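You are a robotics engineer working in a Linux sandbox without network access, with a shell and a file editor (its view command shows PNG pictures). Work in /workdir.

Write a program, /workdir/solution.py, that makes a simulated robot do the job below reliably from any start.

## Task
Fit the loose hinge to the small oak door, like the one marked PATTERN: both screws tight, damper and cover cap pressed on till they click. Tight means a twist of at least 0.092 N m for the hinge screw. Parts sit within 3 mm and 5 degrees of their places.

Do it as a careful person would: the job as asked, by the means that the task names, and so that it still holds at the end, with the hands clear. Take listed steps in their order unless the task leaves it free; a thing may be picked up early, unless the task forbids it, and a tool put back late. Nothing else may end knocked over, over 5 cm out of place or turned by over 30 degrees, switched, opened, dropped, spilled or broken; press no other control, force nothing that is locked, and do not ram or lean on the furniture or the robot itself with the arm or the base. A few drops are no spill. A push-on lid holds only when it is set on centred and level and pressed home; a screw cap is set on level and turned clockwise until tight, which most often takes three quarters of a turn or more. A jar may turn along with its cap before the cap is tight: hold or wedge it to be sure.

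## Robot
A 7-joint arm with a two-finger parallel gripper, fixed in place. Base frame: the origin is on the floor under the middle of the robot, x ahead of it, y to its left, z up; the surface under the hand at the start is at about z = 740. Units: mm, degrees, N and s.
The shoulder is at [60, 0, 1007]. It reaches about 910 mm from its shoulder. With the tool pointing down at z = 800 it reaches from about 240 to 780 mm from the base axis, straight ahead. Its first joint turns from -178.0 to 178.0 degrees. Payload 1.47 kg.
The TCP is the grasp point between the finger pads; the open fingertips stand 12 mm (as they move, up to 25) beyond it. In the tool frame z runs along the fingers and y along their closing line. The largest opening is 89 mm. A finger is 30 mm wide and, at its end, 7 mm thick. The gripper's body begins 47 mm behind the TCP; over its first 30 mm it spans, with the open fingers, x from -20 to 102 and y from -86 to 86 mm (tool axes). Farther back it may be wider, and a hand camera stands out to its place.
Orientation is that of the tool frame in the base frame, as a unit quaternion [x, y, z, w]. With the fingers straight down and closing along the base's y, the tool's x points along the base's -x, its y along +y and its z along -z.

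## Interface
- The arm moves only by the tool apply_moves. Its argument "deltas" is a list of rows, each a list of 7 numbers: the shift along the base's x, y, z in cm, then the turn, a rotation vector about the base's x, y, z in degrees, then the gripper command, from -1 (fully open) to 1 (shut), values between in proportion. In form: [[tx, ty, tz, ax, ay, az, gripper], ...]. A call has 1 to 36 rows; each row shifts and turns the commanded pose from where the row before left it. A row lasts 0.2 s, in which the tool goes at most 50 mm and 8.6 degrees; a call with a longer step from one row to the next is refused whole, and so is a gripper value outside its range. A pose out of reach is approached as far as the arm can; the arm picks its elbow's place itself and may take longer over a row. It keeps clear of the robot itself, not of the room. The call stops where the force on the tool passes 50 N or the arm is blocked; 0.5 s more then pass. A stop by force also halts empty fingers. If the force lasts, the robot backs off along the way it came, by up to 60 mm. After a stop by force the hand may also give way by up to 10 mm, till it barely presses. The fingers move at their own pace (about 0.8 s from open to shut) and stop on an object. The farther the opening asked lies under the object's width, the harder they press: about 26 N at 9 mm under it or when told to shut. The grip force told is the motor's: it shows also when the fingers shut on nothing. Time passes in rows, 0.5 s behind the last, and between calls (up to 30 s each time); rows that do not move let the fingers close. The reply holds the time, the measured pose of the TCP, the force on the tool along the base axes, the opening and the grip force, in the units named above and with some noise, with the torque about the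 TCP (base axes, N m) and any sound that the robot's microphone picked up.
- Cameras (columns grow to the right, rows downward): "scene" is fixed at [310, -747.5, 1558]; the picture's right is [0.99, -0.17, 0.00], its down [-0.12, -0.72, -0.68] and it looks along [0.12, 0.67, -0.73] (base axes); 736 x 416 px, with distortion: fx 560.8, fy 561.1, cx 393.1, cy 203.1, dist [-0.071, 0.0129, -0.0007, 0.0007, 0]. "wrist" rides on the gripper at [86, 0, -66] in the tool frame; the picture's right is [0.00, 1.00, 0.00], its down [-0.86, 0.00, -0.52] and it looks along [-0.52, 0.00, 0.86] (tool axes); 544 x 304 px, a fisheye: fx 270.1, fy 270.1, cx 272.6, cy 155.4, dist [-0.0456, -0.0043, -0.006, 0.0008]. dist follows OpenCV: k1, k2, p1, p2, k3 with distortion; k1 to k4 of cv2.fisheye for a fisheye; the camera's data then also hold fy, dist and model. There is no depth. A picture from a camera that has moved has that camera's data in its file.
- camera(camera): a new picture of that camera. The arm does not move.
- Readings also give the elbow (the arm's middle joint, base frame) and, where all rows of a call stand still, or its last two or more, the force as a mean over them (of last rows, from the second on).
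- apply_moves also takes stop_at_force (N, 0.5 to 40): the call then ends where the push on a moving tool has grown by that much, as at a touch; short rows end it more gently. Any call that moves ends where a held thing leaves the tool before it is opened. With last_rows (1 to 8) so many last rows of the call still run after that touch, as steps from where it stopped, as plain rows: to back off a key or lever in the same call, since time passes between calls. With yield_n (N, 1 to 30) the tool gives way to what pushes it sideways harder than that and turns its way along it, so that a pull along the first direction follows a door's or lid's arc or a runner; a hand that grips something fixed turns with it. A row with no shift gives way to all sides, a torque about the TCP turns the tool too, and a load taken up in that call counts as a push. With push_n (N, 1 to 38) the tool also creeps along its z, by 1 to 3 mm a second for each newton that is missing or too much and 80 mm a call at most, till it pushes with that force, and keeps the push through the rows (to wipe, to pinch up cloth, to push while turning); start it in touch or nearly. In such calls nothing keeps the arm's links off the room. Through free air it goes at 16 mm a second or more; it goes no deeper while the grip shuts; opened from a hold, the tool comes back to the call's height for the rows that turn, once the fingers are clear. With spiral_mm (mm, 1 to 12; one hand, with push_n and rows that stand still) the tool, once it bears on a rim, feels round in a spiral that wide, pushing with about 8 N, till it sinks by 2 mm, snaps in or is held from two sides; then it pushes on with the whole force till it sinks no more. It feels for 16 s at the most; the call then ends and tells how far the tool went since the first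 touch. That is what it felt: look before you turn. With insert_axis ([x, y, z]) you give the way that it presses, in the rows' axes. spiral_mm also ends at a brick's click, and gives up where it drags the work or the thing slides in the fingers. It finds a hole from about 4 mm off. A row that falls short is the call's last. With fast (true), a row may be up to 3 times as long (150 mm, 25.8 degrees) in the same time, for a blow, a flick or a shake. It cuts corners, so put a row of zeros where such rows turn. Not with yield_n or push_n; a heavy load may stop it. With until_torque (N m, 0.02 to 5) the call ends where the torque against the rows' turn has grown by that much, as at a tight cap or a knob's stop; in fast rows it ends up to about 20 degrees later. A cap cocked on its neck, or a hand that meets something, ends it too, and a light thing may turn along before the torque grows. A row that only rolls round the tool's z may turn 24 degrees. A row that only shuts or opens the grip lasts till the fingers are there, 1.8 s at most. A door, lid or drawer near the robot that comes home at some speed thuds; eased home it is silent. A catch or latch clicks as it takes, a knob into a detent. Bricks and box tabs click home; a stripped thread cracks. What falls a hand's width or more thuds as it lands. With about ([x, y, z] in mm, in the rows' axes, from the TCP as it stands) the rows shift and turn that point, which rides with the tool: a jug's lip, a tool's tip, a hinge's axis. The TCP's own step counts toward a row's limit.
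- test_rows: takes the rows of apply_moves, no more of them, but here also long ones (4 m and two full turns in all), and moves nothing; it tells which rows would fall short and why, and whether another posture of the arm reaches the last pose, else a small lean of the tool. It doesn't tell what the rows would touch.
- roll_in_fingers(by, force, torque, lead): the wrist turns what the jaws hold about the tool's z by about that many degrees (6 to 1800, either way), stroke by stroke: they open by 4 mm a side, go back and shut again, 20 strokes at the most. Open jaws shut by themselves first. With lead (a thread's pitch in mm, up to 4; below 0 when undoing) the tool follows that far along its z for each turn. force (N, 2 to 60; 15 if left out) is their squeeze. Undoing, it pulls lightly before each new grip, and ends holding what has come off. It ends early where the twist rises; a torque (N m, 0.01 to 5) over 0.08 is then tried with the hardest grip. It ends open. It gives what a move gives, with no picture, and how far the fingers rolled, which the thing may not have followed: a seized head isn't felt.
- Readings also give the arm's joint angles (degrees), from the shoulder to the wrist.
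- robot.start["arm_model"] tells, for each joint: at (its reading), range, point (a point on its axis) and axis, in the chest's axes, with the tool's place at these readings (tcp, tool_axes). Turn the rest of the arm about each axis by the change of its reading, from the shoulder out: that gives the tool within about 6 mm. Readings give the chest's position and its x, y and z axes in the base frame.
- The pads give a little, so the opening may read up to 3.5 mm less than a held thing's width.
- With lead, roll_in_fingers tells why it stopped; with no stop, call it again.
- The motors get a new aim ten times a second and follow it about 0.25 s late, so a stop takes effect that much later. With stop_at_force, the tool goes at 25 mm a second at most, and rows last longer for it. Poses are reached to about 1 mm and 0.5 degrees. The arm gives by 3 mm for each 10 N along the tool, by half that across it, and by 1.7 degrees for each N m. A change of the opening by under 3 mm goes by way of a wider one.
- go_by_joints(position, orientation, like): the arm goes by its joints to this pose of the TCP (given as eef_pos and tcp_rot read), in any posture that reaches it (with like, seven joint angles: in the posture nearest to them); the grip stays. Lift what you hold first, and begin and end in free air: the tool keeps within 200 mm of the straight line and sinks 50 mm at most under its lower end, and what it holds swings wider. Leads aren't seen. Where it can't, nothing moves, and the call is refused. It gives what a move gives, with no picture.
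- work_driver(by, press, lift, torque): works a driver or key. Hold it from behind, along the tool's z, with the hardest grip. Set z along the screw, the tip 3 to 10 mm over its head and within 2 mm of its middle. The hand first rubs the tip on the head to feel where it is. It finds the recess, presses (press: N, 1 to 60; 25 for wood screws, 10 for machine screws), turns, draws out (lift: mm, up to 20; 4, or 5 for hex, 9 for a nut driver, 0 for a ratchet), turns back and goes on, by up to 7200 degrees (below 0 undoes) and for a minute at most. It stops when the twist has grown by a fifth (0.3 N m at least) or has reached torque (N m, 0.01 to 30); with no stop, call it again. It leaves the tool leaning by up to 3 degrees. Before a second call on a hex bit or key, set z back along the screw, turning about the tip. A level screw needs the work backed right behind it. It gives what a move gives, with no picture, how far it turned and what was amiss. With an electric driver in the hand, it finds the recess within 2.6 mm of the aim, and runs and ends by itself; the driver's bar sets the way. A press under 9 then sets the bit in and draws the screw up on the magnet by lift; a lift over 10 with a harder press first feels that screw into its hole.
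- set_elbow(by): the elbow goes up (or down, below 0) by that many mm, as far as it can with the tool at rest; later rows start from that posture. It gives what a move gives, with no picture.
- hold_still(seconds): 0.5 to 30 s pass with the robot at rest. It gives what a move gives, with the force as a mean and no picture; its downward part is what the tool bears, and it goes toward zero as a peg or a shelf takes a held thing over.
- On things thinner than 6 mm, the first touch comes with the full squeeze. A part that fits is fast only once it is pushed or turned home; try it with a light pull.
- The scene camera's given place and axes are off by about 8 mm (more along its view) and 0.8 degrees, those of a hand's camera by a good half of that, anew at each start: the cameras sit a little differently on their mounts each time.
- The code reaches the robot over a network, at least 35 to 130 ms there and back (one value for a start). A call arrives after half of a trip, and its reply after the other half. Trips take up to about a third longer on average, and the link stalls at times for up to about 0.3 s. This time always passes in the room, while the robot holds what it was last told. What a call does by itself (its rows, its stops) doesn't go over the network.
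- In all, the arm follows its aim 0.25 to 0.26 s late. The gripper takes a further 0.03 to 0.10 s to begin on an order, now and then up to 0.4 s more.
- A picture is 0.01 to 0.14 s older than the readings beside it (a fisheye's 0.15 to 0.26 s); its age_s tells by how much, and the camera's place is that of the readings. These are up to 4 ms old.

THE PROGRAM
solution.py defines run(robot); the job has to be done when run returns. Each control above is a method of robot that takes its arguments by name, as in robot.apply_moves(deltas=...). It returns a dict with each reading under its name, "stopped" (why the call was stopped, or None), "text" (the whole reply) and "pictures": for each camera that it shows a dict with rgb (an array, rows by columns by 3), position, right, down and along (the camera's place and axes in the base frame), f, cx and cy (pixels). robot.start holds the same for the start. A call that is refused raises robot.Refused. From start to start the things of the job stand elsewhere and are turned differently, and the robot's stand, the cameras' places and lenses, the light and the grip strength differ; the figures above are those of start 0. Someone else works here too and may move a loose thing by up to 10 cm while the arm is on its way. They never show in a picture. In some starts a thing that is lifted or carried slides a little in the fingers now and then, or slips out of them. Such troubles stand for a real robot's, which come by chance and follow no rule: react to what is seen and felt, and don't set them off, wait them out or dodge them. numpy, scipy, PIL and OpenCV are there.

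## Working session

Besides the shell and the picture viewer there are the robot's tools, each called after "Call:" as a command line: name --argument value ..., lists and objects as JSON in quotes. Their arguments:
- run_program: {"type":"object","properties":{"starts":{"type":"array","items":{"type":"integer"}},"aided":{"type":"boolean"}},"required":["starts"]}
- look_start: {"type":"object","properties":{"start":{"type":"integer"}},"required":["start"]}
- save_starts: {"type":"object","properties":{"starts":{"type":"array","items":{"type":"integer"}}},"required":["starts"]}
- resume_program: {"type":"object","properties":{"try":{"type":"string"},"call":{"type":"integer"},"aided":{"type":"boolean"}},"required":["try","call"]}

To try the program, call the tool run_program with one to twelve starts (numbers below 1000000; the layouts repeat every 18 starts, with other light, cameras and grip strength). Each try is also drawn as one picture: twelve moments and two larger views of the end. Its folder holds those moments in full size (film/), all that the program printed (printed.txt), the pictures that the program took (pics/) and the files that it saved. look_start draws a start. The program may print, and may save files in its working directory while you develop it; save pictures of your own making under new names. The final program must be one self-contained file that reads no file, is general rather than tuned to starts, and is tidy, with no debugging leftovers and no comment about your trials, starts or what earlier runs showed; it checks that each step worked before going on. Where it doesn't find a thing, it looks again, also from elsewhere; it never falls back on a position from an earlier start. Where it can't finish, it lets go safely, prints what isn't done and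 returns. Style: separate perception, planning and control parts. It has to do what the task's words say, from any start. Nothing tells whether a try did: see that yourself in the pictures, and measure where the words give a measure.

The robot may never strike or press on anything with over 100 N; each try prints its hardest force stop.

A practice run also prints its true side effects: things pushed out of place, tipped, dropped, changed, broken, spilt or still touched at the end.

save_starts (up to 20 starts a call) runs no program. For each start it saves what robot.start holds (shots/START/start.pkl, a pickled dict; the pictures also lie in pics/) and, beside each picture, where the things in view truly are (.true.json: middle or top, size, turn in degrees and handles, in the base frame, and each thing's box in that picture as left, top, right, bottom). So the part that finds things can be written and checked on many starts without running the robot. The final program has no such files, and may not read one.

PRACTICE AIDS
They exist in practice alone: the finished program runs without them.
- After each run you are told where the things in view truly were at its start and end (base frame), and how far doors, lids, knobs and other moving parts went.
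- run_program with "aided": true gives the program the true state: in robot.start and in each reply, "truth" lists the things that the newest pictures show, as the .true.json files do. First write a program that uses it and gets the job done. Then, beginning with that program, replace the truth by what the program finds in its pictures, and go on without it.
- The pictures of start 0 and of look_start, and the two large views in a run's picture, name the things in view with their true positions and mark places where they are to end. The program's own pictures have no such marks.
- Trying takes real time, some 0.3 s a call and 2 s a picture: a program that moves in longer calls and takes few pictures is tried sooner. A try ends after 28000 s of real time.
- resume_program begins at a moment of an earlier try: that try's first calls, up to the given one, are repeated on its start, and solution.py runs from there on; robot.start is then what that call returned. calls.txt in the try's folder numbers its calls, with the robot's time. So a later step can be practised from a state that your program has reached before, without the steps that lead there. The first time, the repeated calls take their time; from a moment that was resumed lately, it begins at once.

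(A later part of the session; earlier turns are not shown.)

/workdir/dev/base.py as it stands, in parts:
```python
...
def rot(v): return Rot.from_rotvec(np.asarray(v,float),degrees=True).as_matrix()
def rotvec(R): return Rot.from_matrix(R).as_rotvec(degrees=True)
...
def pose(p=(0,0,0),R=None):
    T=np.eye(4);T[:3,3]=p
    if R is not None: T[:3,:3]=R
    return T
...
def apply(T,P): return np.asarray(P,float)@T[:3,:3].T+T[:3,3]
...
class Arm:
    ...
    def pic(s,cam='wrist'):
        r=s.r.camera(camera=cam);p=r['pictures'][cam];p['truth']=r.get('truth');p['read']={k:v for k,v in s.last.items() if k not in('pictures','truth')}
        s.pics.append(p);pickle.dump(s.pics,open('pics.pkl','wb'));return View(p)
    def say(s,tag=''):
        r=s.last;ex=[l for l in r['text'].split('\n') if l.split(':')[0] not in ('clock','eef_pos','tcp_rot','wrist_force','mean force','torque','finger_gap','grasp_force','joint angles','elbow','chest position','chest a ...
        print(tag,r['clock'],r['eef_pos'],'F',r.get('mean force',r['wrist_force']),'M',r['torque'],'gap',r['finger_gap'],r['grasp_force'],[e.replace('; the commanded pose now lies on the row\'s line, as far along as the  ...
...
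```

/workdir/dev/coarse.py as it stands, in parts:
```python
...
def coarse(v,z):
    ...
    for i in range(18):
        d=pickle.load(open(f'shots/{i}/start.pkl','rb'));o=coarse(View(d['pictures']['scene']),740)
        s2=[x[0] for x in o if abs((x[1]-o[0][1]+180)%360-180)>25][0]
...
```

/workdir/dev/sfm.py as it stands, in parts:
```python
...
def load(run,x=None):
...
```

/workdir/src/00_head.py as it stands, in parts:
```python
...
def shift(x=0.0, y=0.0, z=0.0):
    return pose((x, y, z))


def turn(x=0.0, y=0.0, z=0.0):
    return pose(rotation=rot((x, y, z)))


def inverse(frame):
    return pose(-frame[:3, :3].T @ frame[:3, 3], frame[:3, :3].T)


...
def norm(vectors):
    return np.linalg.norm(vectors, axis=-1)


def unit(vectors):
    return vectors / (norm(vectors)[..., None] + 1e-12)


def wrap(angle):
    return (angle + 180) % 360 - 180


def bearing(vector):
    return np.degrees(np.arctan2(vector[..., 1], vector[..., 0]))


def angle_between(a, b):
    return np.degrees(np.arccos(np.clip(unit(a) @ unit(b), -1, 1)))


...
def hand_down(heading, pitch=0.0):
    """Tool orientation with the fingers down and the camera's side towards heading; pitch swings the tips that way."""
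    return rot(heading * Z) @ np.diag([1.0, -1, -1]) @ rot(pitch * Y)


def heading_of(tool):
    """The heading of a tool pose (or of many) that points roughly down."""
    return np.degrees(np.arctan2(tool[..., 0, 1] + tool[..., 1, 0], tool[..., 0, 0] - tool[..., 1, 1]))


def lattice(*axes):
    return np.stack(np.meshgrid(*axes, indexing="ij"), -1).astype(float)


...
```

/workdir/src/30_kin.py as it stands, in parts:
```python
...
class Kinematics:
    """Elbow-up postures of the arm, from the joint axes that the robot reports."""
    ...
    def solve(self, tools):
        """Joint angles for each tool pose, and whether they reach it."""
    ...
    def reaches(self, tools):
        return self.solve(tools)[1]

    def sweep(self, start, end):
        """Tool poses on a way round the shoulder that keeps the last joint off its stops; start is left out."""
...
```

View /workdir/pics/m.png

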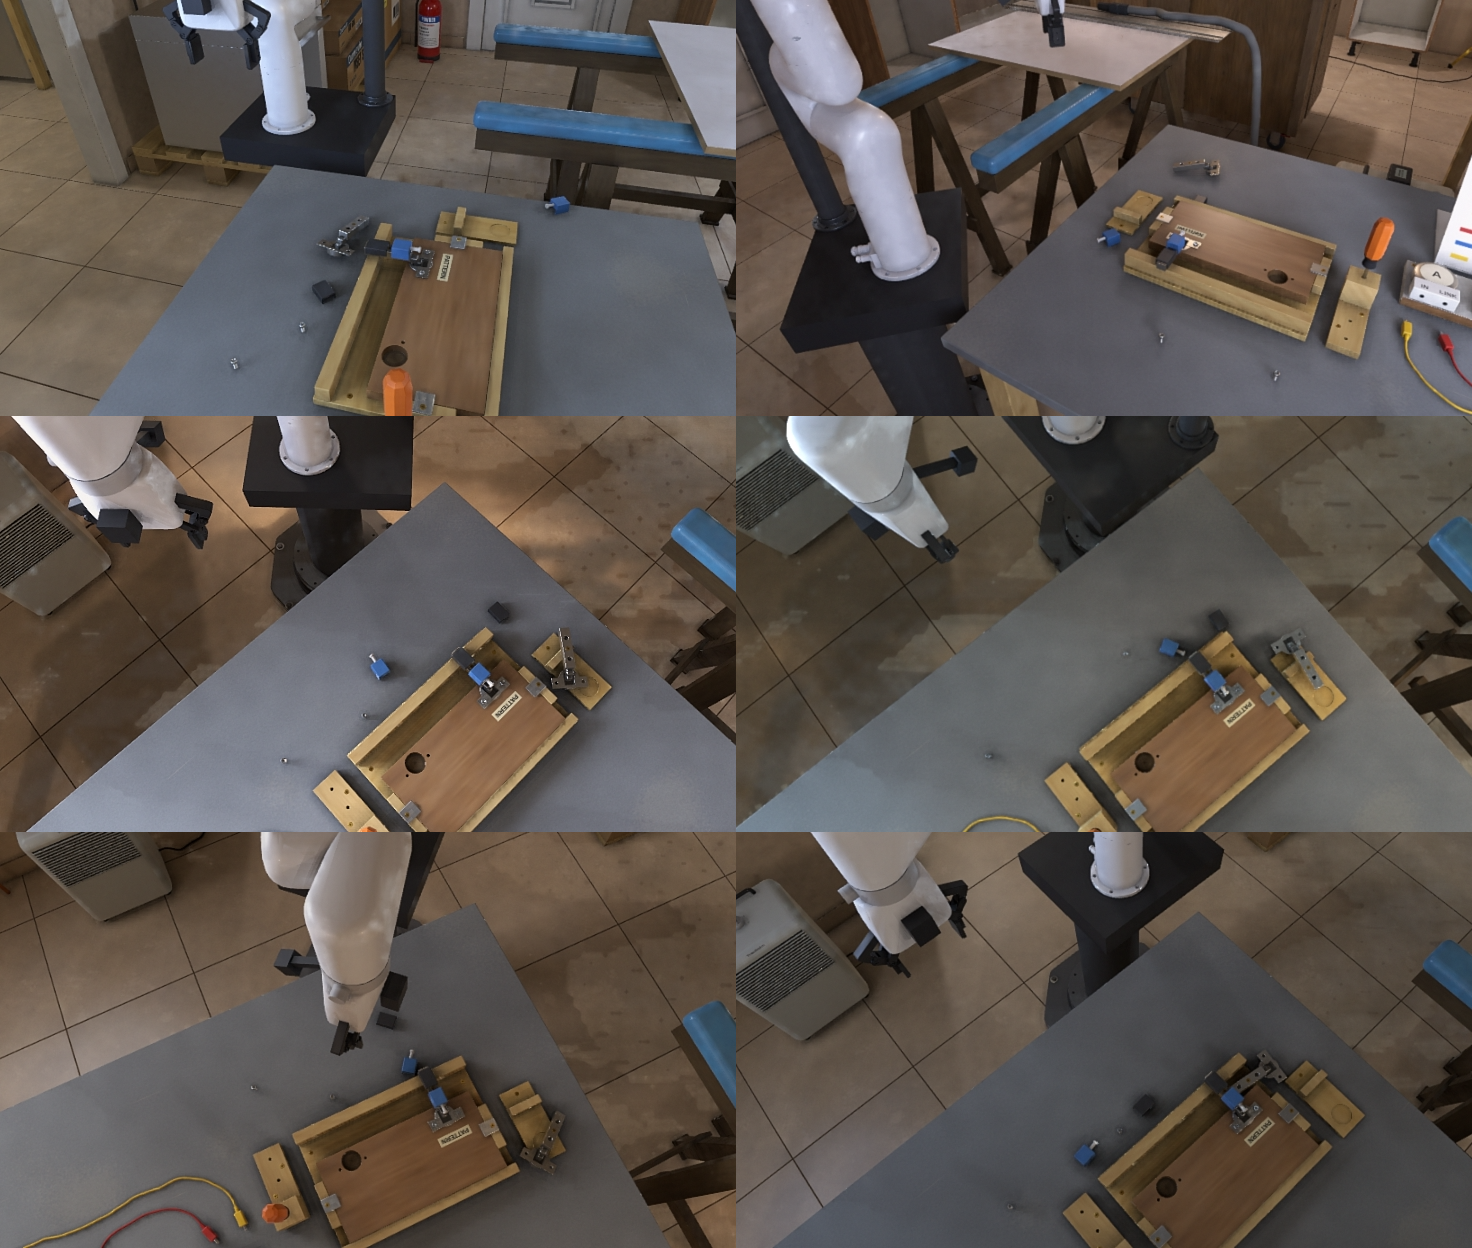

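```bash
cd /workdir && cat > src/10_shapes.py <<'E'
# ======================================================================================================================
# Shapes of the things
# ======================================================================================================================

@dataclass(frozen=True, eq=False)
class Shape:
    """Boxes (x0, x1, y0, y1, z0, z1), level rings (x, y, z, radius) and rods (end, end, radius) in a thing's frame."""
    name: str
    boxes: tuple = ()
    rings: tuple = ()
    rods: tuple = ()
    spacing: float = 2.0

    def cloud(self, spacing=2.0):
        """Points that fill the shape."""
        points = [box_points(box, spacing) for box in self.boxes]
        for first, last, radius in self.rods:
            ring = circle(np.subtract(last, first), radius, spacing)[0]
            points += [centre + scale * ring for centre in line(first, last, spacing) for scale in (0.3, 1)]
        return np.concatenate(points)

    def hides(self, points, eye):
        """Which of the points lie behind one of the boxes, seen from the eye."""
        boxes = np.reshape(self.boxes, (-1, 1, 3, 2))
        crossings = (boxes - points[..., None]) / (unit(eye - points)[..., None] + 1e-9)
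        return (crossings.max(3).min(2) > np.maximum(crossings.min(3).max(2), 0.3)).any(0)

    def outline(self, eye):
        """Points on the edges that show from the eye, and the edges' directions there."""
        straight, parts = [], []
        for box in self.boxes:
            corners = np.array(list(itertools.product(*np.reshape(box, (3, 2)))), float)
            straight += [(a, b) for a, b in itertools.combinations(corners, 2) if np.count_nonzero(a - b) == 1]
        curved = [(np.array(ring[:3]), Z, ring[3], True) for ring in self.rings]
        for *ends, radius in self.rods:
            first, last = np.array(ends, float)
            side = radius * unit(np.cross(last - first, eye - first))
            straight += [(first + side, last + side), (first - side, last - side)]
            curved += [(end, end - other, radius, (eye - end) @ (end - other) > 0)
                       for end, other in ((first, last), (last, first))]
        for first, last in straight:
            points = line(first, last, self.spacing)[1:-1]
            parts.append((points, np.tile(unit(last - first), (len(points), 1))))
        for centre, axis, radius, whole in curved:
            ring, directions = circle(axis, radius, min(self.spacing, 2))
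            shown = whole | (ring @ (eye - centre) > 0)
            parts.append((centre + ring[shown], directions[shown]))
        points, directions = map(np.concatenate, zip(*parts))
        shown = ~self.hides(points, eye)
        return points[shown], directions[shown]


def line(first, last, spacing):
    return np.linspace(first, last, int(np.linalg.norm(np.subtract(last, first)) / spacing) + 2)


def circle(axis, radius, spacing):
    """Points round the origin and the directions along the circle."""
    axis = unit(np.asarray(axis, float))
    angles = np.linspace(0, 360, max(12, int(2 * np.pi * radius / spacing)), endpoint=False)
    spokes = rot(angles[:, None] * axis) @ unit(np.cross(axis, Y))
    return radius * spokes, np.cross(axis, spokes)


def box_points(box, spacing):
    return lattice(*(line(low, high, spacing) for low, high in np.reshape(box, (3, 2)))).reshape(-1, 3)


# The jig's frame has its origin on the table under the door's cup hole, y towards the PATTERN hinge, z up.
TABLE_HEIGHT, DOOR = 740, 30
JIG = Shape("jig", spacing=6, rings=((0, 0, DOOR, 17.5), (6, 24, DOOR, 2.5), (6, -24, DOOR, 2.5)), boxes=(
    (-22.5, 125, -58, 238, 12, DOOR),                                      # door
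    (-86, 141, -75, 255, 0, 12),                                           # base board
    (-86, -64, -75, 255, 12, 38), (125, 141, -75, 255, 12, 28),            # rails
    (10, 90, -75, -59, 12, 30), (10, 90, 239, 255, 12, 30),                # side blocks
    (-85, 57, -155, -105, 0, 13), (15, 57, -155, -105, 13, 60),            # stand of the screwdriver
    (5, 146, 290, 351, 0, 6), (35, 51, 290, 351, 6, 22),                   # rest for the hinge
    (39, 63, -75, -45.5, 30, 33), (39, 63, 226, 255, 30, 33)))             # clamps
TABLE = (-362, 472, -600, 432)
KEEP_OUT = ((60, 200, -600, -195, 0, 60), (195, 415, -600, -240, 0, 330))  # the lamp board and its sign
HINGE_PLACE, PATTERN_PLACE = shift(0, 0, DOOR), shift(0, 180, DOOR)
DRIVER_PLACE = shift(35.5, -130, 6)

# The hinge's frame has its origin in the middle of the cup, level with the flange's underside; the arm points to -x.
HINGE = Shape("hinge", boxes=((-90, -15, -9, 9, 8, 21), (-3, 16, -32, 32, 0, 2)), rods=(((0, 0, -11), (0, 0, 0), 17),),
              rings=((-31, 0, 21, 3.75), (-70, 0, 21, 3.75), (-50.5, 0, 21, 4), (6, 24, 2, 2.75), (6, -24, 2, 2.75)))
SCREW = Shape("screw", rods=(((0, 0, -15), (0, 0, -2), 2.4), ((0, 0, -2), (0, 0, 2), 4.5)), spacing=1)
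DAMPER = Shape("damper", boxes=((-15, 15, -12, 12, 0, 21),), rods=(((15, 0, 16), (29, 0, 16), 3),))
CAP = Shape("cover cap", boxes=((-17, 17, -12, 12, 0, 13),))
DRIVER = Shape("screwdriver", rods=(((0, 0, 0), (0, 0, 80), 3), ((0, 0, 80), (0, 0, 174), 14.5)))
DAMPER_PLACE, CAP_PLACE = shift(-31, 0, 14), shift(-70, 0, 14)

CAMERA_TILT = 31.1
CAMERA_MOUNT = shift(86, 0, -66) @ turn(y=-CAMERA_TILT) @ turn(z=90)
FULL_GAP = 89


def fingertip(gap):
    """How far the fingertips stand beyond the TCP."""
    return np.interp(gap, [24, 40, 60, FULL_GAP], [25, 24, 20.7, 12])


def finger_boxes(gap):
    tip, inner = fingertip(gap), gap / 2
    return [(-15, 15, *sorted((side * inner, side * (inner + thickness))), tip - far, tip - near)
            for side in (1, -1) for thickness, near, far in ((7, 0, 20), (15, 20, 42), (32, 42, 80))]


def hand_points(gap):
    """Points of the fingers, and of the rest of the hand and wrist with some room to spare."""
    body = ((-24, 24, -gap / 2 - 52, gap / 2 + 52, -77, -42), (-46, 46, -72, 72, -175, -70), (-68, -35, -38, 38, -130, -58),
            (40, 122, -28, 28, -150, -46), (-65, 65, -65, 65, -320, -175))
    return np.concatenate([box_points(box, 4 + (box[3] - box[2]) / 3) for box in finger_boxes(gap)]
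                          + [box_points(box, 26) for box in body])


E
cat > src/31_plan.py <<'E'
class Terrain:
    """How high things stand over each spot of the table. What clears it also clears it anywhere straight above."""
    CELL, SIZE = 1.5, 1000

    def __init__(self, jig, clouds=()):
        self.to_jig = inverse(jig)
        self.heights = np.zeros((self.SIZE, self.SIZE), np.float32)
        for x0, x1, y0, y1, _, top in JIG.boxes + KEEP_OUT:
            (i0, i1), (j0, j1) = self._cells(np.array([[x0, y0], [x1, y1]]))
            patch = self.heights[i0:i1 + 1, j0:j1 + 1]
            np.maximum(patch, top, out=patch)
        for cloud in clouds:
            points = apply(self.to_jig, cloud)
            np.maximum.at(self.heights, self._cells(points), points[:, 2])
        self.widened = {0: self.heights}

    def _cells(self, points):
        cells = np.clip(np.rint(points[..., :2] / self.CELL).astype(int) + self.SIZE // 2, 0, self.SIZE - 1)
        return cells[..., 0], cells[..., 1]

    def above(self, points, margin=0):
        """How far the points are above all that stands within margin of them."""
        if margin not in self.widened:
            width = 2 * int(np.ceil(margin / self.CELL)) + 1
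            self.widened[margin] = cv2.dilate(self.heights, cv2.getStructuringElement(cv2.MORPH_ELLIPSE, (width, width)))
        points = apply(self.to_jig, points)
        return points[..., 2] - self.widened[margin][self._cells(points)]

    def clearance(self, frames, points, margin):
        """For each frame, the least height over the terrain of points that ride with it."""
        return np.array([self.above(apply(frame, points), margin).min() for frame in frames])


def viewing_pose(target, reach, side, tilt, heading):
    """The tool pose that puts the camera at reach from the target, tilted from straight above towards side."""
    rotation = rot(tilt * rot(side * Z) @ Y) @ hand_down(heading, CAMERA_TILT)
    return pose(target - rotation @ apply(CAMERA_MOUNT, reach * Z), rotation)


def plan_views(kinematics, terrain, target, reach, count, gap):
    """Tool poses that see the target from directions as different as the arm and the surroundings allow."""
    azimuth = kinematics.azimuth(target)
    sights = [(0, 0)] + [(side, tilt) for tilt in (18, 36) for side in range(0, 360, 30)]
    options = list(itertools.product((0, 60, 130), sights, (-120, -80, -40, 0, 40, 80, 120)))
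    tools = np.array([viewing_pose(target, reach + more, azimuth + side, tilt, azimuth + heading)
                      for more, (side, tilt), heading in options])
    lean = angle_between(tools[:, :3, 2], -Z)
    cost = lean / 6 + [more / 5 + abs(heading) / 30 for more, _, heading in options]
    tools, cost = tools[lean < 48], cost[lean < 48]
    eyes = (tools @ CAMERA_MOUNT)[:, :3, 3]
    hidden = terrain.above(np.linspace(target, eyes, 60)[3:]).min(0) < 0
    usable = kinematics.reaches(tools) & (terrain.clearance(tools, hand_points(gap), 15) > 15)
    if not usable.any():
        return []
    tools, cost, directions = tools[usable], (cost + 60 * hidden)[usable], unit(eyes - target)[usable]
    chosen = [np.argmin(cost + angle_between(directions, Z))]
    while len(chosen) < count:
        apart = np.min([angle_between(directions, directions[index]) for index in chosen], 0)
        chosen.append(np.argmin(cost - apart))
    return list(tools[chosen[::-1]])


E
cat > dev/collect.py <<'E'
import pickle
for f in ('00_head','10_shapes','30_kin','31_plan'): exec(open(f'/workdir/src/{f}.py').read())
from base import View as V0
from coarse import coarse
def run(robot):
    kin=Kinematics(robot.start);pics=[];truth={}
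    B=coarse(V0(robot.start['pictures']['scene']),740)[0][2];az=kin.azimuth(apply(B,[30,90,0]))
    ter=Terrain(B,[apply(B@DRIVER_PLACE,box_points((-30,25,-25,25,170,175),1)),apply(B@PATTERN_PLACE,box_points((-100,0,-20,20,30,35),1))])
    st={'g':-1.0}
    def rows(path):
        R=[];c=st['aim']
        for T in path:
            d=T[:3,3]-c[:3,3];w=rotvec(T[:3,:3]@c[:3,:3].T);n=int(max(norm(d)/45,norm(w)/8.4))+1
            R+=[[*map(float,d/n/10),*map(float,w/n),st['g']]]*n;c=T
        R+=[[0]*6+[st['g']]]*2
        for i in range(0,len(R),36):
            st['r']=r=robot.apply_moves(deltas=R[i:i+36])
            if r['stopped'] or 'out of reach' in r['text']:
                print('BAD',r['stopped'],[l for l in r['text'].split('\n') if 'reach' in l],r['joint angles']);c=pose(r['eef_pos'],Rotation.from_quat(r['tcp_rot']).as_matrix());break
        st['aim']=c
    def go(T):
        path=[st['aim']]+kin.sweep(st['aim'],T);hp=hand_points(44.5*(1-st['g']))
        need=np.maximum(0,14-ter.clearance(path,hp,14));need=np.max([need,np.r_[need[1:],0],np.r_[0,need[:-1]]],0)
        path=[shift(z=n)@p for n,p in zip(need,path)]+[T]
        for k in range(20):
            ok=kin.reaches(path)
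            if ok.all(): break
            path=[p if o else pose(6*np.sign(500-norm((p[:3,3]-kin.shoulder)[:2]))*unit((p[:3,3]-kin.shoulder)*[1,1,0]))@p for p,o in zip(path,ok)]
        if k: print('pulled',k,ter.clearance(path,hp,8).min())
        rows(path)
    def pic(tag):
        r=robot.camera(camera='wrist');p=r['pictures']['wrist'];p['truth']=r['truth'];p['tag']=tag;p['read']={k:v for k,v in st['r'].items() if k not in('pictures','truth')};pics.append(p)
        return [t for t in r['truth'] if 'hinge' in t['name'] or 'damper' in t['name']]
    order=lambda Vs:sorted(Vs,key=lambda T:-wrap(heading_of(T)-kin.azimuth(T[:3,3])))
    Vs=order(plan_views(kin,ter,apply(B,[20,70,32]),340,4,89))
    for x,y in [(-190,-170),(-190,90),(-190,330),(20,350),(220,320),(220,60),(90,-170)]:
        t=apply(B,[x,y,25])
        for k in range(12):
            v=plan_views(kin,ter,t,290,1,89)
            if v: Vs+=v;break
            d=unit((t-kin.shoulder)*[1,1,0]);t=t+d*(35 if norm((t-kin.shoulder)[:2])<500 else -35)
    T=Vs[0];st['r']=robot.go_by_joints(position=T[:3,3].tolist(),orientation=Rotation.from_matrix(T[:3,:3]).as_quat().tolist(),like=kin.solve([T])[0][0].tolist());st['aim']=T
    for T in Vs:
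        go(T)
        for t in pic('survey'): truth[t['name'],tuple(t['centre']) if 'screw' in t['name'] else 0]=t
    st['g']=0.1
    def close(c,name,n=3,d=160):
        seen=[]
        for T in plan_views(kin,ter,c,d,n,40): go(T);seen=pic(name)
        return seen
    close(apply(B,[-10,20,33]),'hole')
    close(apply(B,[25,-130,180]),'driver',3,190)
    for t in sorted(truth.values(),key=lambda t:['loose','hinge s','clip','hinge c'].index([k for k in ['loose','hinge s','clip','hinge c'] if t['name'].startswith(k)][0])):
        seen=close(np.array(t['centre']),t['name'])
        for s in seen:
            if s['name']==t['name'] and min(norm(np.subtract(s['centre'],o['centre'])) for o in truth.values())>8:
                print('MOVED',s['name'],t['centre'],s['centre'],s['tilt']);truth[s['name'],'m']=s;close(np.array(s['centre']),s['name'])
    pickle.dump(pics,open('pics.pkl','wb'));pickle.dump(robot.start,open('start.pkl','wb'));print(len(pics),st['r']['joint angles'])
E
cat > t.py <<'E'
import sys,pickle,time;sys.path.insert(0,'dev')
from collect import *
for i in (3,10,15):
    s=pickle.load(open(f'shots/{i}/start.pkl','rb'));kin=Kinematics(s)
    B=coarse(V0(s['pictures']['scene']),740)[0][2]
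    ter=Terrain(B,[apply(B@DRIVER_PLACE,DRIVER.cloud(1))])
    for t,d,n in [((20,70,32),340,4),((0,20,33),160,3),((25,-130,180),190,3),((-216,142,10),160,3),((83,-124,10),160,3)]:
        t0=time.time();t=apply(B,t);V=plan_views(kin,ter,t,d,n,40)
        print(i,round(time.time()-t0,2),round(norm((t-kin.shoulder)[:2])),[(round(norm(e)),round(wrap(bearing(e)-kin.azimuth(t))),round(angle_between(e,Z)),round(wrap(heading_of(T)-kin.azimuth(t))),round(T[2,3])) for T in V for e in [(T@CAMERA_MOUNT)[:3,3]-t]])
print(len(hand_points(40)))
for z in (765,800,884,960):
    print(z,[(p,[r for r in range(150,950,3) if ok[(r-150)//3]][::1][0],[r for r in range(150,950,3) if ok[(r-150)//3]][-1]) for p in (0,10,20,30,45,60) for ok in [kin.reaches([pose([60+r,0,z],hand_down(0,p)) for r in range(150,950,3)])]])
E
python3 t.py
```

```text
3 0.13 697 [(340, 180, 36, -129, 977), (340, -120, 36, -120, 989), (340, 120, 36, 120, 989), (340, -37, 0, 0, 1011)]
3 0.1 725 [(160, -60, 36, -43, 843), (160, 60, 36, 43, 843), (160, -33, 0, 0, 832)]
3 0.1 864 [(190, 150, 18, 3, 994), (190, 120, 36, 50, 996), (190, -120, 18, -4, 999)]
3 0.1 511 [(160, 90, 36, 82, 821), (160, 0, 36, 0, 821), (160, -21, 0, 0, 809)]
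3 0.1 890 [(220, 120, 36, 50, 850), (220, -150, 18, -45, 859), (220, 120, 18, 4, 857)]
10 0.13 542 [(340, -90, 36, -82, 988), (340, 90, 36, 82, 988), (340, 0, 36, 0, 989), (340, 103, 0, 0, 1011)]
10 0.11 537 [(160, -90, 36, -82, 844), (160, 0, 36, 0, 844), (160, 19, 0, 0, 832)]
10 0.11 623 [(190, -60, 36, -43, 1014), (190, 30, 36, 5, 1012), (190, 31, 0, 0, 1009)]
10 0.11 296 [(160, -90, 36, -82, 821), (160, 0, 36, 0, 821), (160, 100, 0, -80, 809)]
10 0.11 671 [(220, 90, 36, 47, 861), (220, 30, 36, 5, 866), (220, 28, 0, -80, 869)]
15 0.13 634 [(340, -120, 36, -120, 989), (340, -60, 36, -43, 987), (340, 60, 36, 43, 987), (340, 21, 0, 0, 1011)]
15 0.11 672 [(160, 60, 36, 43, 843), (160, -30, 36, -38, 844), (160, 25, 0, 0, 832)]
15 0.12 821 [(190, -90, 36, -10, 992), (190, 90, 36, 10, 992), (190, -153, 0, 0, 1009)]
15 0.11 505 [(160, 90, 36, 82, 821), (160, 0, 36, 0, 821), (160, -47, 0, 0, 809)]
15 0.12 836 [(220, 120, 36, 50, 850), (220, -150, 36, -89, 854), (220, 90, 18, 5, 863)]
1212
765 [(0, 243, 717), (10, 285, 759), (20, 318, 795), (30, 342, 828), (45, 342, 858), (60, 411, 867)]
800 [(0, 237, 717), (10, 282, 759), (20, 321, 798), (30, 354, 831), (45, 369, 864), (60, 387, 876)]
884 [(0, 186, 705), (10, 246, 750), (20, 300, 792), (30, 348, 828), (45, 396, 870), (60, 405, 891)]
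960 [(0, 150, 687), (10, 150, 732), (20, 201, 777), (30, 294, 819), (45, 378, 867), (60, 417, 894)]
```

Call:
run_program --starts '[3,4,10]' --aided true

```text
start 3: the program ran to its end; ended at 145 s after 66 calls; force stops 0; side effects: none; picture: runs/018_start3/film.png
truly, at the start (base frame, mm): loose cup hinge middle [435.0, 267.0, 751.0], turned -104.0 degrees; hinge screw middle [642.0, 261.0, 748.0], turned -17.0 degrees; hinge screw middle [723.0, 194.0, 748.0], turned -67.0 degrees; clip-on damper middle [266.0, 617.0, 750.0], turned -149.0 degrees; hinge cover cap middle [566.0, 266.0, 746.0], turned 137.0 degrees
truly, at the end (base frame, mm): loose cup hinge middle [435.0, 267.0, 751.0], turned -104.0 degrees; hinge screw middle [642.0, 261.0, 748.0], turned -17.0 degrees; hinge screw middle [723.0, 194.0, 748.0], turned -67.0 degrees; clip-on damper middle [266.0, 617.0, 750.0], turned -149.0 degrees; hinge cover cap middle [566.0, 266.0, 746.0], turned 137.0 degrees; orange cross screwdriver middle [805.0, 439.0, 833.0], turned 90.0 degrees; yellow plug middle [891.0, 412.0, 746.0], turned -86.0 degrees; red plug middle [950.0, 413.0, 746.0], turned -45.0 degrees
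32 [0.1, 21.8, 22.8, 126.9, 51.8, 18.1, -95.2]

start 4: the program ran to its end; ended at 138 s after 65 calls; force stops 0; side effects: none; picture: runs/018_start4/film.png
truly, at the start (base frame, mm): loose cup hinge middle [569.0, -128.0, 754.0], turned -9.0 degrees; hinge screw middle [480.0, -367.0, 748.0], turned 34.0 degrees; hinge screw middle [455.0, -589.0, 748.0], turned -38.0 degrees; clip-on damper middle [471.0, -433.0, 750.0], turned 8.0 degrees; hinge cover cap middle [473.0, -306.0, 746.0], turned -176.0 degrees
truly, at the end (base frame, mm): loose cup hinge middle [569.0, -128.0, 754.0], turned -9.0 degrees; hinge screw middle [480.0, -367.0, 748.0], turned 34.0 degrees; hinge screw middle [455.0, -589.0, 748.0], turned -38.0 degrees; clip-on damper middle [471.0, -433.0, 750.0], turned 8.0 degrees; hinge cover cap middle [473.0, -306.0, 746.0], turned -176.0 degrees; orange cross screwdriver middle [639.0, -505.0, 833.0], turned 0.0 degrees; yellow plug middle [612.0, -591.0, 746.0], turned -176.0 degrees; red plug middle [613.0, -650.0, 746.0], turned -135.0 degrees
32 [-48.2, 12.9, 16.4, 151.1, 20.8, -15.5, -18.2]

start 10: the program ran to its end; ended at 146 s after 65 calls; force stops 0; side effects: none; picture: runs/018_start10/film.png
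truly, at the start (base frame, mm): loose cup hinge middle [352.0, -51.0, 751.0], turned -33.0 degrees; hinge screw middle [395.0, -155.0, 748.0], turned -116.0 degrees; hinge screw middle [637.0, -317.0, 748.0], turned -38.0 degrees; clip-on damper middle [417.0, 163.0, 750.0], turned -32.0 degrees; hinge cover cap middle [486.0, 184.0, 746.0], turned -177.0 degrees; orange cross screwdriver middle [589.0, -305.0, 833.0], turned 0.0 degrees; yellow plug middle [562.0, -391.0, 746.0], turned -176.0 degrees; red plug middle [563.0, -450.0, 746.0], turned -135.0 degrees; red link lead middle [505.0, -562.0, 743.0]
truly, at the end (base frame, mm): loose cup hinge middle [352.0, -51.0, 751.0], turned -33.0 degrees; hinge screw middle [395.0, -155.0, 748.0], turned -116.0 degrees; hinge screw middle [637.0, -317.0, 748.0], turned -38.0 degrees; clip-on damper middle [417.0, 163.0, 750.0], turned -32.0 degrees; hinge cover cap middle [486.0, 184.0, 746.0], turned -177.0 degrees
32 [38.6, 6.5, -16.9, 161.5, -7.2, -19.1, 6.6]
```

```bash
cd /workdir; tail -n 20 runs/018_*/printed.txt
```

```text
==> runs/018_start10/printed.txt <==
32 [38.6, 6.5, -16.9, 161.5, -7.2, -19.1, 6.6]

==> runs/018_start3/printed.txt <==
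32 [0.1, 21.8, 22.8, 126.9, 51.8, 18.1, -95.2]

==> runs/018_start4/printed.txt <==
32 [-48.2, 12.9, 16.4, 151.1, 20.8, -15.5, -18.2]
```

Call:
run_program --starts '[0,1,5,6,7,8,9,11,12,14,15,17]' --aided true

```text
start 0: the program ran to its end; ended at 140 s after 65 calls; force stops 0; side effects: none; picture: runs/019_start0/film.png
truly, at the start (base frame, mm): loose cup hinge middle [778.0, 46.0, 752.0], turned 144.0 degrees; hinge screw middle [442.0, -249.0, 748.0], turned -101.0 degrees; hinge screw middle [452.0, -327.0, 748.0], turned 121.0 degrees; clip-on damper middle [378.0, -204.0, 750.0], turned 170.0 degrees; hinge cover cap middle [430.0, -141.0, 746.0], turned 5.0 degrees
truly, at the end (base frame, mm): loose cup hinge middle [778.0, 46.0, 752.0], turned 144.0 degrees; hinge screw middle [442.0, -249.0, 748.0], turned -101.0 degrees; hinge screw middle [452.0, -327.0, 748.0], turned 121.0 degrees; clip-on damper middle [378.0, -204.0, 750.0], turned 170.0 degrees; hinge cover cap middle [430.0, -141.0, 746.0], turned 5.0 degrees; orange cross screwdriver middle [639.0, -455.0, 833.0], turned 0.0 degrees
32 [-30.9, -2.9, 8.9, 173.9, -2.7, -21.9, 1.6]

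start 1: the program ran to its end; ended at 137 s after 65 calls; force stops 0; side effects: none; picture: runs/019_start1/film.png
truly, at the start (base frame, mm): loose cup hinge middle [502.0, 500.0, 762.0], turned -85.0 degrees; hinge screw middle [614.0, 143.0, 748.0], turned -26.0 degrees; hinge screw middle [696.0, 10.0, 748.0], turned -110.0 degrees; clip-on damper middle [523.0, 163.0, 750.0], turned 126.0 degrees; hinge cover cap middle [413.0, 383.0, 746.0], turned -48.0 degrees
truly, at the end (base frame, mm): loose cup hinge middle [502.0, 500.0, 762.0], turned -85.0 degrees; hinge screw middle [614.0, 143.0, 748.0], turned -26.0 degrees; hinge screw middle [696.0, 10.0, 748.0], turned -110.0 degrees; clip-on damper middle [523.0, 163.0, 750.0], turned 126.0 degrees; hinge cover cap middle [413.0, 383.0, 746.0], turned -48.0 degrees
32 [75.5, 16.3, -17.6, 133.3, 113.4, -1.8, -101.4]

start 5: the program ran to its end; ended at 149 s after 71 calls; force stops 0; side effects: none; picture: runs/019_start5/film.png
truly, at the start (base frame, mm): loose cup hinge middle [382.0, 490.0, 754.0], turned 46.0 degrees; hinge screw middle [693.0, 41.0, 748.0], turned 160.0 degrees; hinge screw middle [696.0, 85.0, 748.0], turned -101.0 degrees; clip-on damper middle [531.0, 180.0, 750.0], turned 17.0 degrees; hinge cover cap middle [428.0, 266.0, 746.0], turned -159.0 degrees; orange cross screwdriver middle [738.0, 236.0, 833.0], turned 45.0 degrees
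truly, at the end (base frame, mm): loose cup hinge middle [382.0, 490.0, 754.0], turned 46.0 degrees; hinge screw middle [693.0, 41.0, 748.0], turned 160.0 degrees; hinge screw middle [696.0, 85.0, 748.0], turned -101.0 degrees; clip-on damper middle [487.0, 266.0, 750.0], turned 16.0 degrees; hinge cover cap middle [428.0, 266.0, 746.0], turned -159.0 degrees; orange cross screwdriver middle [738.0, 236.0, 833.0], turned 45.0 degrees; yellow plug middle [780.0, 156.0, 746.0], turned -131.0 degrees; red plug middle [822.0, 115.0, 746.0], turned -90.0 degrees
MOVED clip-on damper [531.0, 180.0, 750.0] [487.0, 266.0, 750.0] 0
35 [46.2, 4.6, -11.2, 163.6, -3.1, -19.0, 2.7]

start 6: the program ran to its end; ended at 131 s after 71 calls; force stops 0; side effects: none; picture: runs/019_start6/film.png
truly, at the start (base frame, mm): loose cup hinge middle [364.0, 334.0, 751.0], turned -46.0 degrees; hinge screw middle [406.0, 136.0, 748.0], turned 110.0 degrees; hinge screw middle [610.0, 38.0, 748.0], turned -116.0 degrees; clip-on damper middle [475.0, 643.0, 750.0], turned -69.0 degrees; hinge cover cap middle [311.0, 441.0, 746.0], turned 155.0 degrees; orange cross screwdriver middle [589.0, 145.0, 833.0], turned 0.0 degrees; red link lead middle [505.0, -112.0, 743.0]; red plug middle [563.0, 0.0, 746.0], turned -135.0 degrees; yellow plug middle [562.0, 59.0, 746.0], turned -176.0 degrees
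truly, at the end (base frame, mm): loose cup hinge middle [364.0, 334.0, 751.0], turned -46.0 degrees; hinge screw middle [406.0, 136.0, 748.0], turned 110.0 degrees; hinge screw middle [597.0, -32.0, 743.0], turned -22.0 degrees; hinge cover cap middle [311.0, 441.0, 746.0], turned 155.0 degrees; orange cross screwdriver middle [589.0, 145.0, 833.0], turned 0.0 degrees; yellow plug middle [562.0, 59.0, 746.0], turned -176.0 degrees; red plug middle [563.0, 0.0, 746.0], turned -135.0 degrees; red link lead middle [505.0, -112.0, 743.0]
MOVED hinge screw [610.0, 38.0, 748.0] [597.0, -32.0, 743.0] 79
BAD None ['out of reach, approached as far as the arm can: row 22 (row 22: joint 1 at its end (1 is at the shoulder); short by 4.0 mm and 0.0 degrees)'] [175.4, -82.9, -93.3, 83.8, 66.0, -84.6, -127.2]
BAD None ['out of reach, approached as far as the arm can: row 2 (row 2: joint 1 at its end (1 is at the shoulder); short by 17.0 mm and 3.0 degrees)'] [175.3, -82.9, -93.5, 84.1, 65.8, -84.6, -126.9]
BAD None ['out of reach, approached as far as the arm can: row 2 (row 2: joint 1 at its end (1 is at the shoulder); short by 17.0 mm and 2.0 degrees)'] [175.4, -84.9, -91.3, 83.7, 63.7, -86.2, -127.9]
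BAD None ['out of reach, approached as far as the arm can: row 2 (row 2: joint 1 at its end (1 is at the shoulder); short by 19.0 mm and 5.0 degrees)'] [175.5, -84.8, -91.2, 83.5, 64.2, -86.2, -128.7]
BAD None ['out of reach, approached as far as the arm can: row 2 (row 2: joint 1 at its end (1 is at the shoulder); short by 18.0 mm and 2.0 degrees)'] [175.3, -84.8, -91.2, 83.9, 64.2, -86.3, -128.5]
BAD None ['out of reach, approached as far as the arm can: row 3 (row 3: joint 1 at its end (1 is at the shoulder); short by 21.0 mm and 2.0 degrees)'] [175.3, -82.5, -93.1, 86.7, 67.5, -84.6, -126.5]
35 [175.3, -82.5, -93.1, 86.7, 67.5, -84.6, -126.5]

start 7: the program ran to its end; ended at 158 s after 71 calls; force stops 0; side effects: none; picture: runs/019_start7/film.png
truly, at the start (base frame, mm): loose cup hinge middle [761.0, 188.0, 751.0], turned 45.0 degrees; hinge screw middle [431.0, -199.0, 748.0], turned 139.0 degrees; clip-on damper middle [449.0, -65.0, 750.0], turned -143.0 degrees; hinge cover cap middle [524.0, 159.0, 746.0], turned -131.0 degrees
truly, at the end (base frame, mm): loose cup hinge middle [761.0, 188.0, 751.0], turned 45.0 degrees; hinge screw middle [431.0, -199.0, 748.0], turned 139.0 degrees; clip-on damper middle [449.0, -65.0, 750.0], turned -143.0 degrees; hinge cover cap middle [486.0, 215.0, 746.0], turned -133.0 degrees
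MOVED hinge cover cap [524.0, 159.0, 746.0] [486.0, 215.0, 746.0] 0
35 [110.1, 26.3, -71.7, 145.5, 110.3, 15.6, -86.7]

start 8: the program ran to its end; ended at 150 s after 71 calls; force stops 0; side effects: none; picture: runs/019_start8/film.png
truly, at the start (base frame, mm): loose cup hinge middle [48.0, 646.0, 761.0], turned 170.0 degrees; hinge screw middle [281.0, 437.0, 748.0], turned 180.0 degrees; hinge screw middle [581.0, 426.0, 748.0], turned -157.0 degrees; clip-on damper middle [210.0, 484.0, 750.0], turned 27.0 degrees; hinge cover cap middle [110.0, 496.0, 746.0], turned 173.0 degrees
truly, at the end (base frame, mm): loose cup hinge middle [48.0, 646.0, 761.0], turned 170.0 degrees; hinge screw middle [281.0, 437.0, 748.0], turned 180.0 degrees; hinge screw middle [581.0, 426.0, 748.0], turned -157.0 degrees; clip-on damper middle [221.0, 421.0, 750.0], turned 33.0 degrees; hinge cover cap middle [110.0, 496.0, 746.0], turned 173.0 degrees; orange cross screwdriver middle [505.0, 639.0, 833.0], turned 90.0 degrees
MOVED clip-on damper [210.0, 484.0, 750.0] [221.0, 421.0, 750.0] 0
35 [41.1, 14.7, 32.5, 137.6, -115.7, 0.8, 102.0]

start 9: the program ran to its end; ended at 149 s after 71 calls; force stops 0; side effects: none; picture: runs/019_start9/film.png
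truly, at the start (base frame, mm): loose cup hinge middle [469.0, -124.0, 751.0], turned -23.0 degrees; hinge screw middle [492.0, -454.0, 748.0], turned -72.0 degrees; hinge screw middle [440.0, -196.0, 748.0], turned 167.0 degrees; clip-on damper middle [456.0, 48.0, 750.0], turned 107.0 degrees; hinge cover cap middle [552.0, 89.0, 746.0], turned 24.0 degrees; orange cross screwdriver middle [639.0, -405.0, 833.0], turned 0.0 degrees; yellow plug middle [612.0, -491.0, 746.0], turned -176.0 degrees; red plug middle [613.0, -550.0, 746.0], turned -135.0 degrees
truly, at the end (base frame, mm): loose cup hinge middle [469.0, -124.0, 751.0], turned -23.0 degrees; hinge screw middle [492.0, -454.0, 748.0], turned -72.0 degrees; hinge screw middle [440.0, -196.0, 748.0], turned 167.0 degrees; clip-on damper middle [536.0, 21.0, 750.0], turned 111.0 degrees; hinge cover cap middle [552.0, 89.0, 746.0], turned 24.0 degrees
MOVED clip-on damper [456.0, 48.0, 750.0] [536.0, 21.0, 750.0] 0
35 [46.6, 16.1, -47.2, 150.0, -50.4, -19.4, 46.5]

start 11: the program ran to its end; ended at 150 s after 71 calls; force stops 0; side effects: none; picture: runs/019_start11/film.png
truly, at the start (base frame, mm): loose cup hinge middle [641.0, 53.0, 762.0], turned 30.0 degrees; hinge screw middle [561.0, -466.0, 748.0], turned 83.0 degrees; hinge screw middle [451.0, -465.0, 748.0], turned 40.0 degrees; clip-on damper middle [394.0, -200.0, 750.0], turned 167.0 degrees; hinge cover cap middle [401.0, -108.0, 746.0], turned -116.0 degrees; orange cross screwdriver middle [639.0, -405.0, 833.0], turned 0.0 degrees
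truly, at the end (base frame, mm): loose cup hinge middle [641.0, 53.0, 762.0], turned 30.0 degrees; hinge screw middle [551.0, -530.0, 743.0], turned 131.0 degrees; hinge screw middle [451.0, -465.0, 748.0], turned 40.0 degrees; clip-on damper middle [394.0, -200.0, 750.0], turned 167.0 degrees; hinge cover cap middle [401.0, -108.0, 746.0], turned -116.0 degrees; orange cross screwdriver middle [639.0, -405.0, 833.0], turned 0.0 degrees
MOVED hinge screw [561.0, -466.0, 748.0] [551.0, -530.0, 743.0] 79
35 [8.6, -11.5, -16.8, 164.0, -79.7, 26.6, 122.1]

start 12: the program ran to its end; ended at 153 s after 71 calls; force stops 0; side effects: none; picture: runs/019_start12/film.png
truly, at the start (base frame, mm): loose cup hinge middle [623.0, 222.0, 753.0], turned 28.0 degrees; hinge screw middle [397.0, -189.0, 748.0], turned 120.0 degrees; hinge screw middle [622.0, -306.0, 748.0], turned -173.0 degrees; clip-on damper middle [432.0, 8.0, 750.0], turned 148.0 degrees; hinge cover cap middle [756.0, 160.0, 746.0], turned 14.0 degrees; orange cross screwdriver middle [589.0, -255.0, 833.0], turned 0.0 degrees; yellow plug middle [562.0, -341.0, 746.0], turned -176.0 degrees; red plug middle [563.0, -400.0, 746.0], turned -135.0 degrees
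truly, at the end (base frame, mm): loose cup hinge middle [623.0, 222.0, 753.0], turned 28.0 degrees; hinge screw middle [412.0, -278.0, 743.0], turned 50.0 degrees; hinge screw middle [622.0, -306.0, 748.0], turned -173.0 degrees; clip-on damper middle [432.0, 8.0, 750.0], turned 148.0 degrees; hinge cover cap middle [756.0, 160.0, 746.0], turned 14.0 degrees; orange cross screwdriver middle [589.0, -255.0, 833.0], turned 0.0 degrees
MOVED hinge screw [397.0, -189.0, 748.0] [412.0, -278.0, 743.0] 79
35 [-144.5, -40.6, 158.4, 102.7, 50.2, 11.6, -37.3]

start 14: the program ran to its end; ended at 136 s after 65 calls; force stops 0; side effects: none; picture: runs/019_start14/film.png
truly, at the start (base frame, mm): loose cup hinge middle [546.0, -471.0, 755.0], turned 169.0 degrees; hinge screw middle [159.0, -527.0, 748.0], turned -144.0 degrees; hinge screw middle [18.0, -559.0, 748.0], turned 167.0 degrees; clip-on damper middle [270.0, -419.0, 750.0], turned 9.0 degrees; hinge cover cap middle [200.0, -356.0, 746.0], turned -88.0 degrees; orange cross screwdriver middle [166.0, -738.0, 833.0], turned -45.0 degrees
truly, at the end (base frame, mm): loose cup hinge middle [546.0, -471.0, 755.0], turned 169.0 degrees; hinge screw middle [159.0, -527.0, 748.0], turned -144.0 degrees; hinge screw middle [18.0, -559.0, 748.0], turned 167.0 degrees; clip-on damper middle [270.0, -419.0, 750.0], turned 9.0 degrees; hinge cover cap middle [200.0, -356.0, 746.0], turned -88.0 degrees; orange cross screwdriver middle [166.0, -738.0, 833.0], turned -45.0 degrees
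pulled 1 39.107260587859514
32 [52.8, 60.0, -81.8, 159.7, 81.2, 28.2, 8.2]

start 15: the program ran to its end; ended at 142 s after 65 calls; force stops 0; side effects: none; picture: runs/019_start15/film.png
truly, at the start (base frame, mm): loose cup hinge middle [703.0, 130.0, 751.0], turned -116.0 degrees; hinge screw middle [603.0, -425.0, 748.0], turned 60.0 degrees; hinge screw middle [465.0, -314.0, 748.0], turned -111.0 degrees; clip-on damper middle [441.0, -60.0, 750.0], turned 106.0 degrees; hinge cover cap middle [660.0, 6.0, 746.0], turned 137.0 degrees
truly, at the end (base frame, mm): loose cup hinge middle [703.0, 130.0, 751.0], turned -116.0 degrees; hinge screw middle [603.0, -425.0, 748.0], turned 60.0 degrees; hinge screw middle [465.0, -314.0, 748.0], turned -111.0 degrees; clip-on damper middle [441.0, -60.0, 750.0], turned 106.0 degrees; hinge cover cap middle [660.0, 6.0, 746.0], turned 137.0 degrees; orange cross screwdriver middle [809.0, -330.0, 833.0], turned 45.0 degrees
32 [64.2, 43.0, -55.3, 123.1, 28.8, 14.5, 35.0]

start 17: the program ran to its end; ended at 142 s after 66 calls; force stops 0; side effects: none; picture: runs/019_start17/film.png
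truly, at the start (base frame, mm): loose cup hinge middle [794.0, 131.0, 751.0], turned 122.0 degrees; hinge screw middle [435.0, -378.0, 748.0], turned -118.0 degrees; hinge screw middle [462.0, -380.0, 748.0], turned 162.0 degrees; clip-on damper middle [465.0, 101.0, 750.0], turned -150.0 degrees; hinge cover cap middle [509.0, 207.0, 746.0], turned -30.0 degrees
truly, at the end (base frame, mm): loose cup hinge middle [794.0, 131.0, 751.0], turned 122.0 degrees; hinge screw middle [435.0, -378.0, 748.0], turned -118.0 degrees; hinge screw middle [462.0, -380.0, 748.0], turned 162.0 degrees; clip-on damper middle [465.0, 101.0, 750.0], turned -150.0 degrees; hinge cover cap middle [509.0, 207.0, 746.0], turned -30.0 degrees
32 [-48.1, 22.9, 62.3, 141.8, -109.1, 11.7, 88.5]
```

```bash
cd /workdir; ls runs
```

```text
002_start0
003_start16
004_start16
005_start16
006_start16
007_start16
008_start16
009_start16
010_start16
011_start16
012_start16
013_start16
014_start16
015_start16
016_start16
017_start13
017_start2
018_start10
018_start3
018_start4
019_start0
019_start1
019_start11
019_start12
019_start14
019_start15
019_start17
019_start5
019_start6
019_start7
019_start8
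019_start9
```

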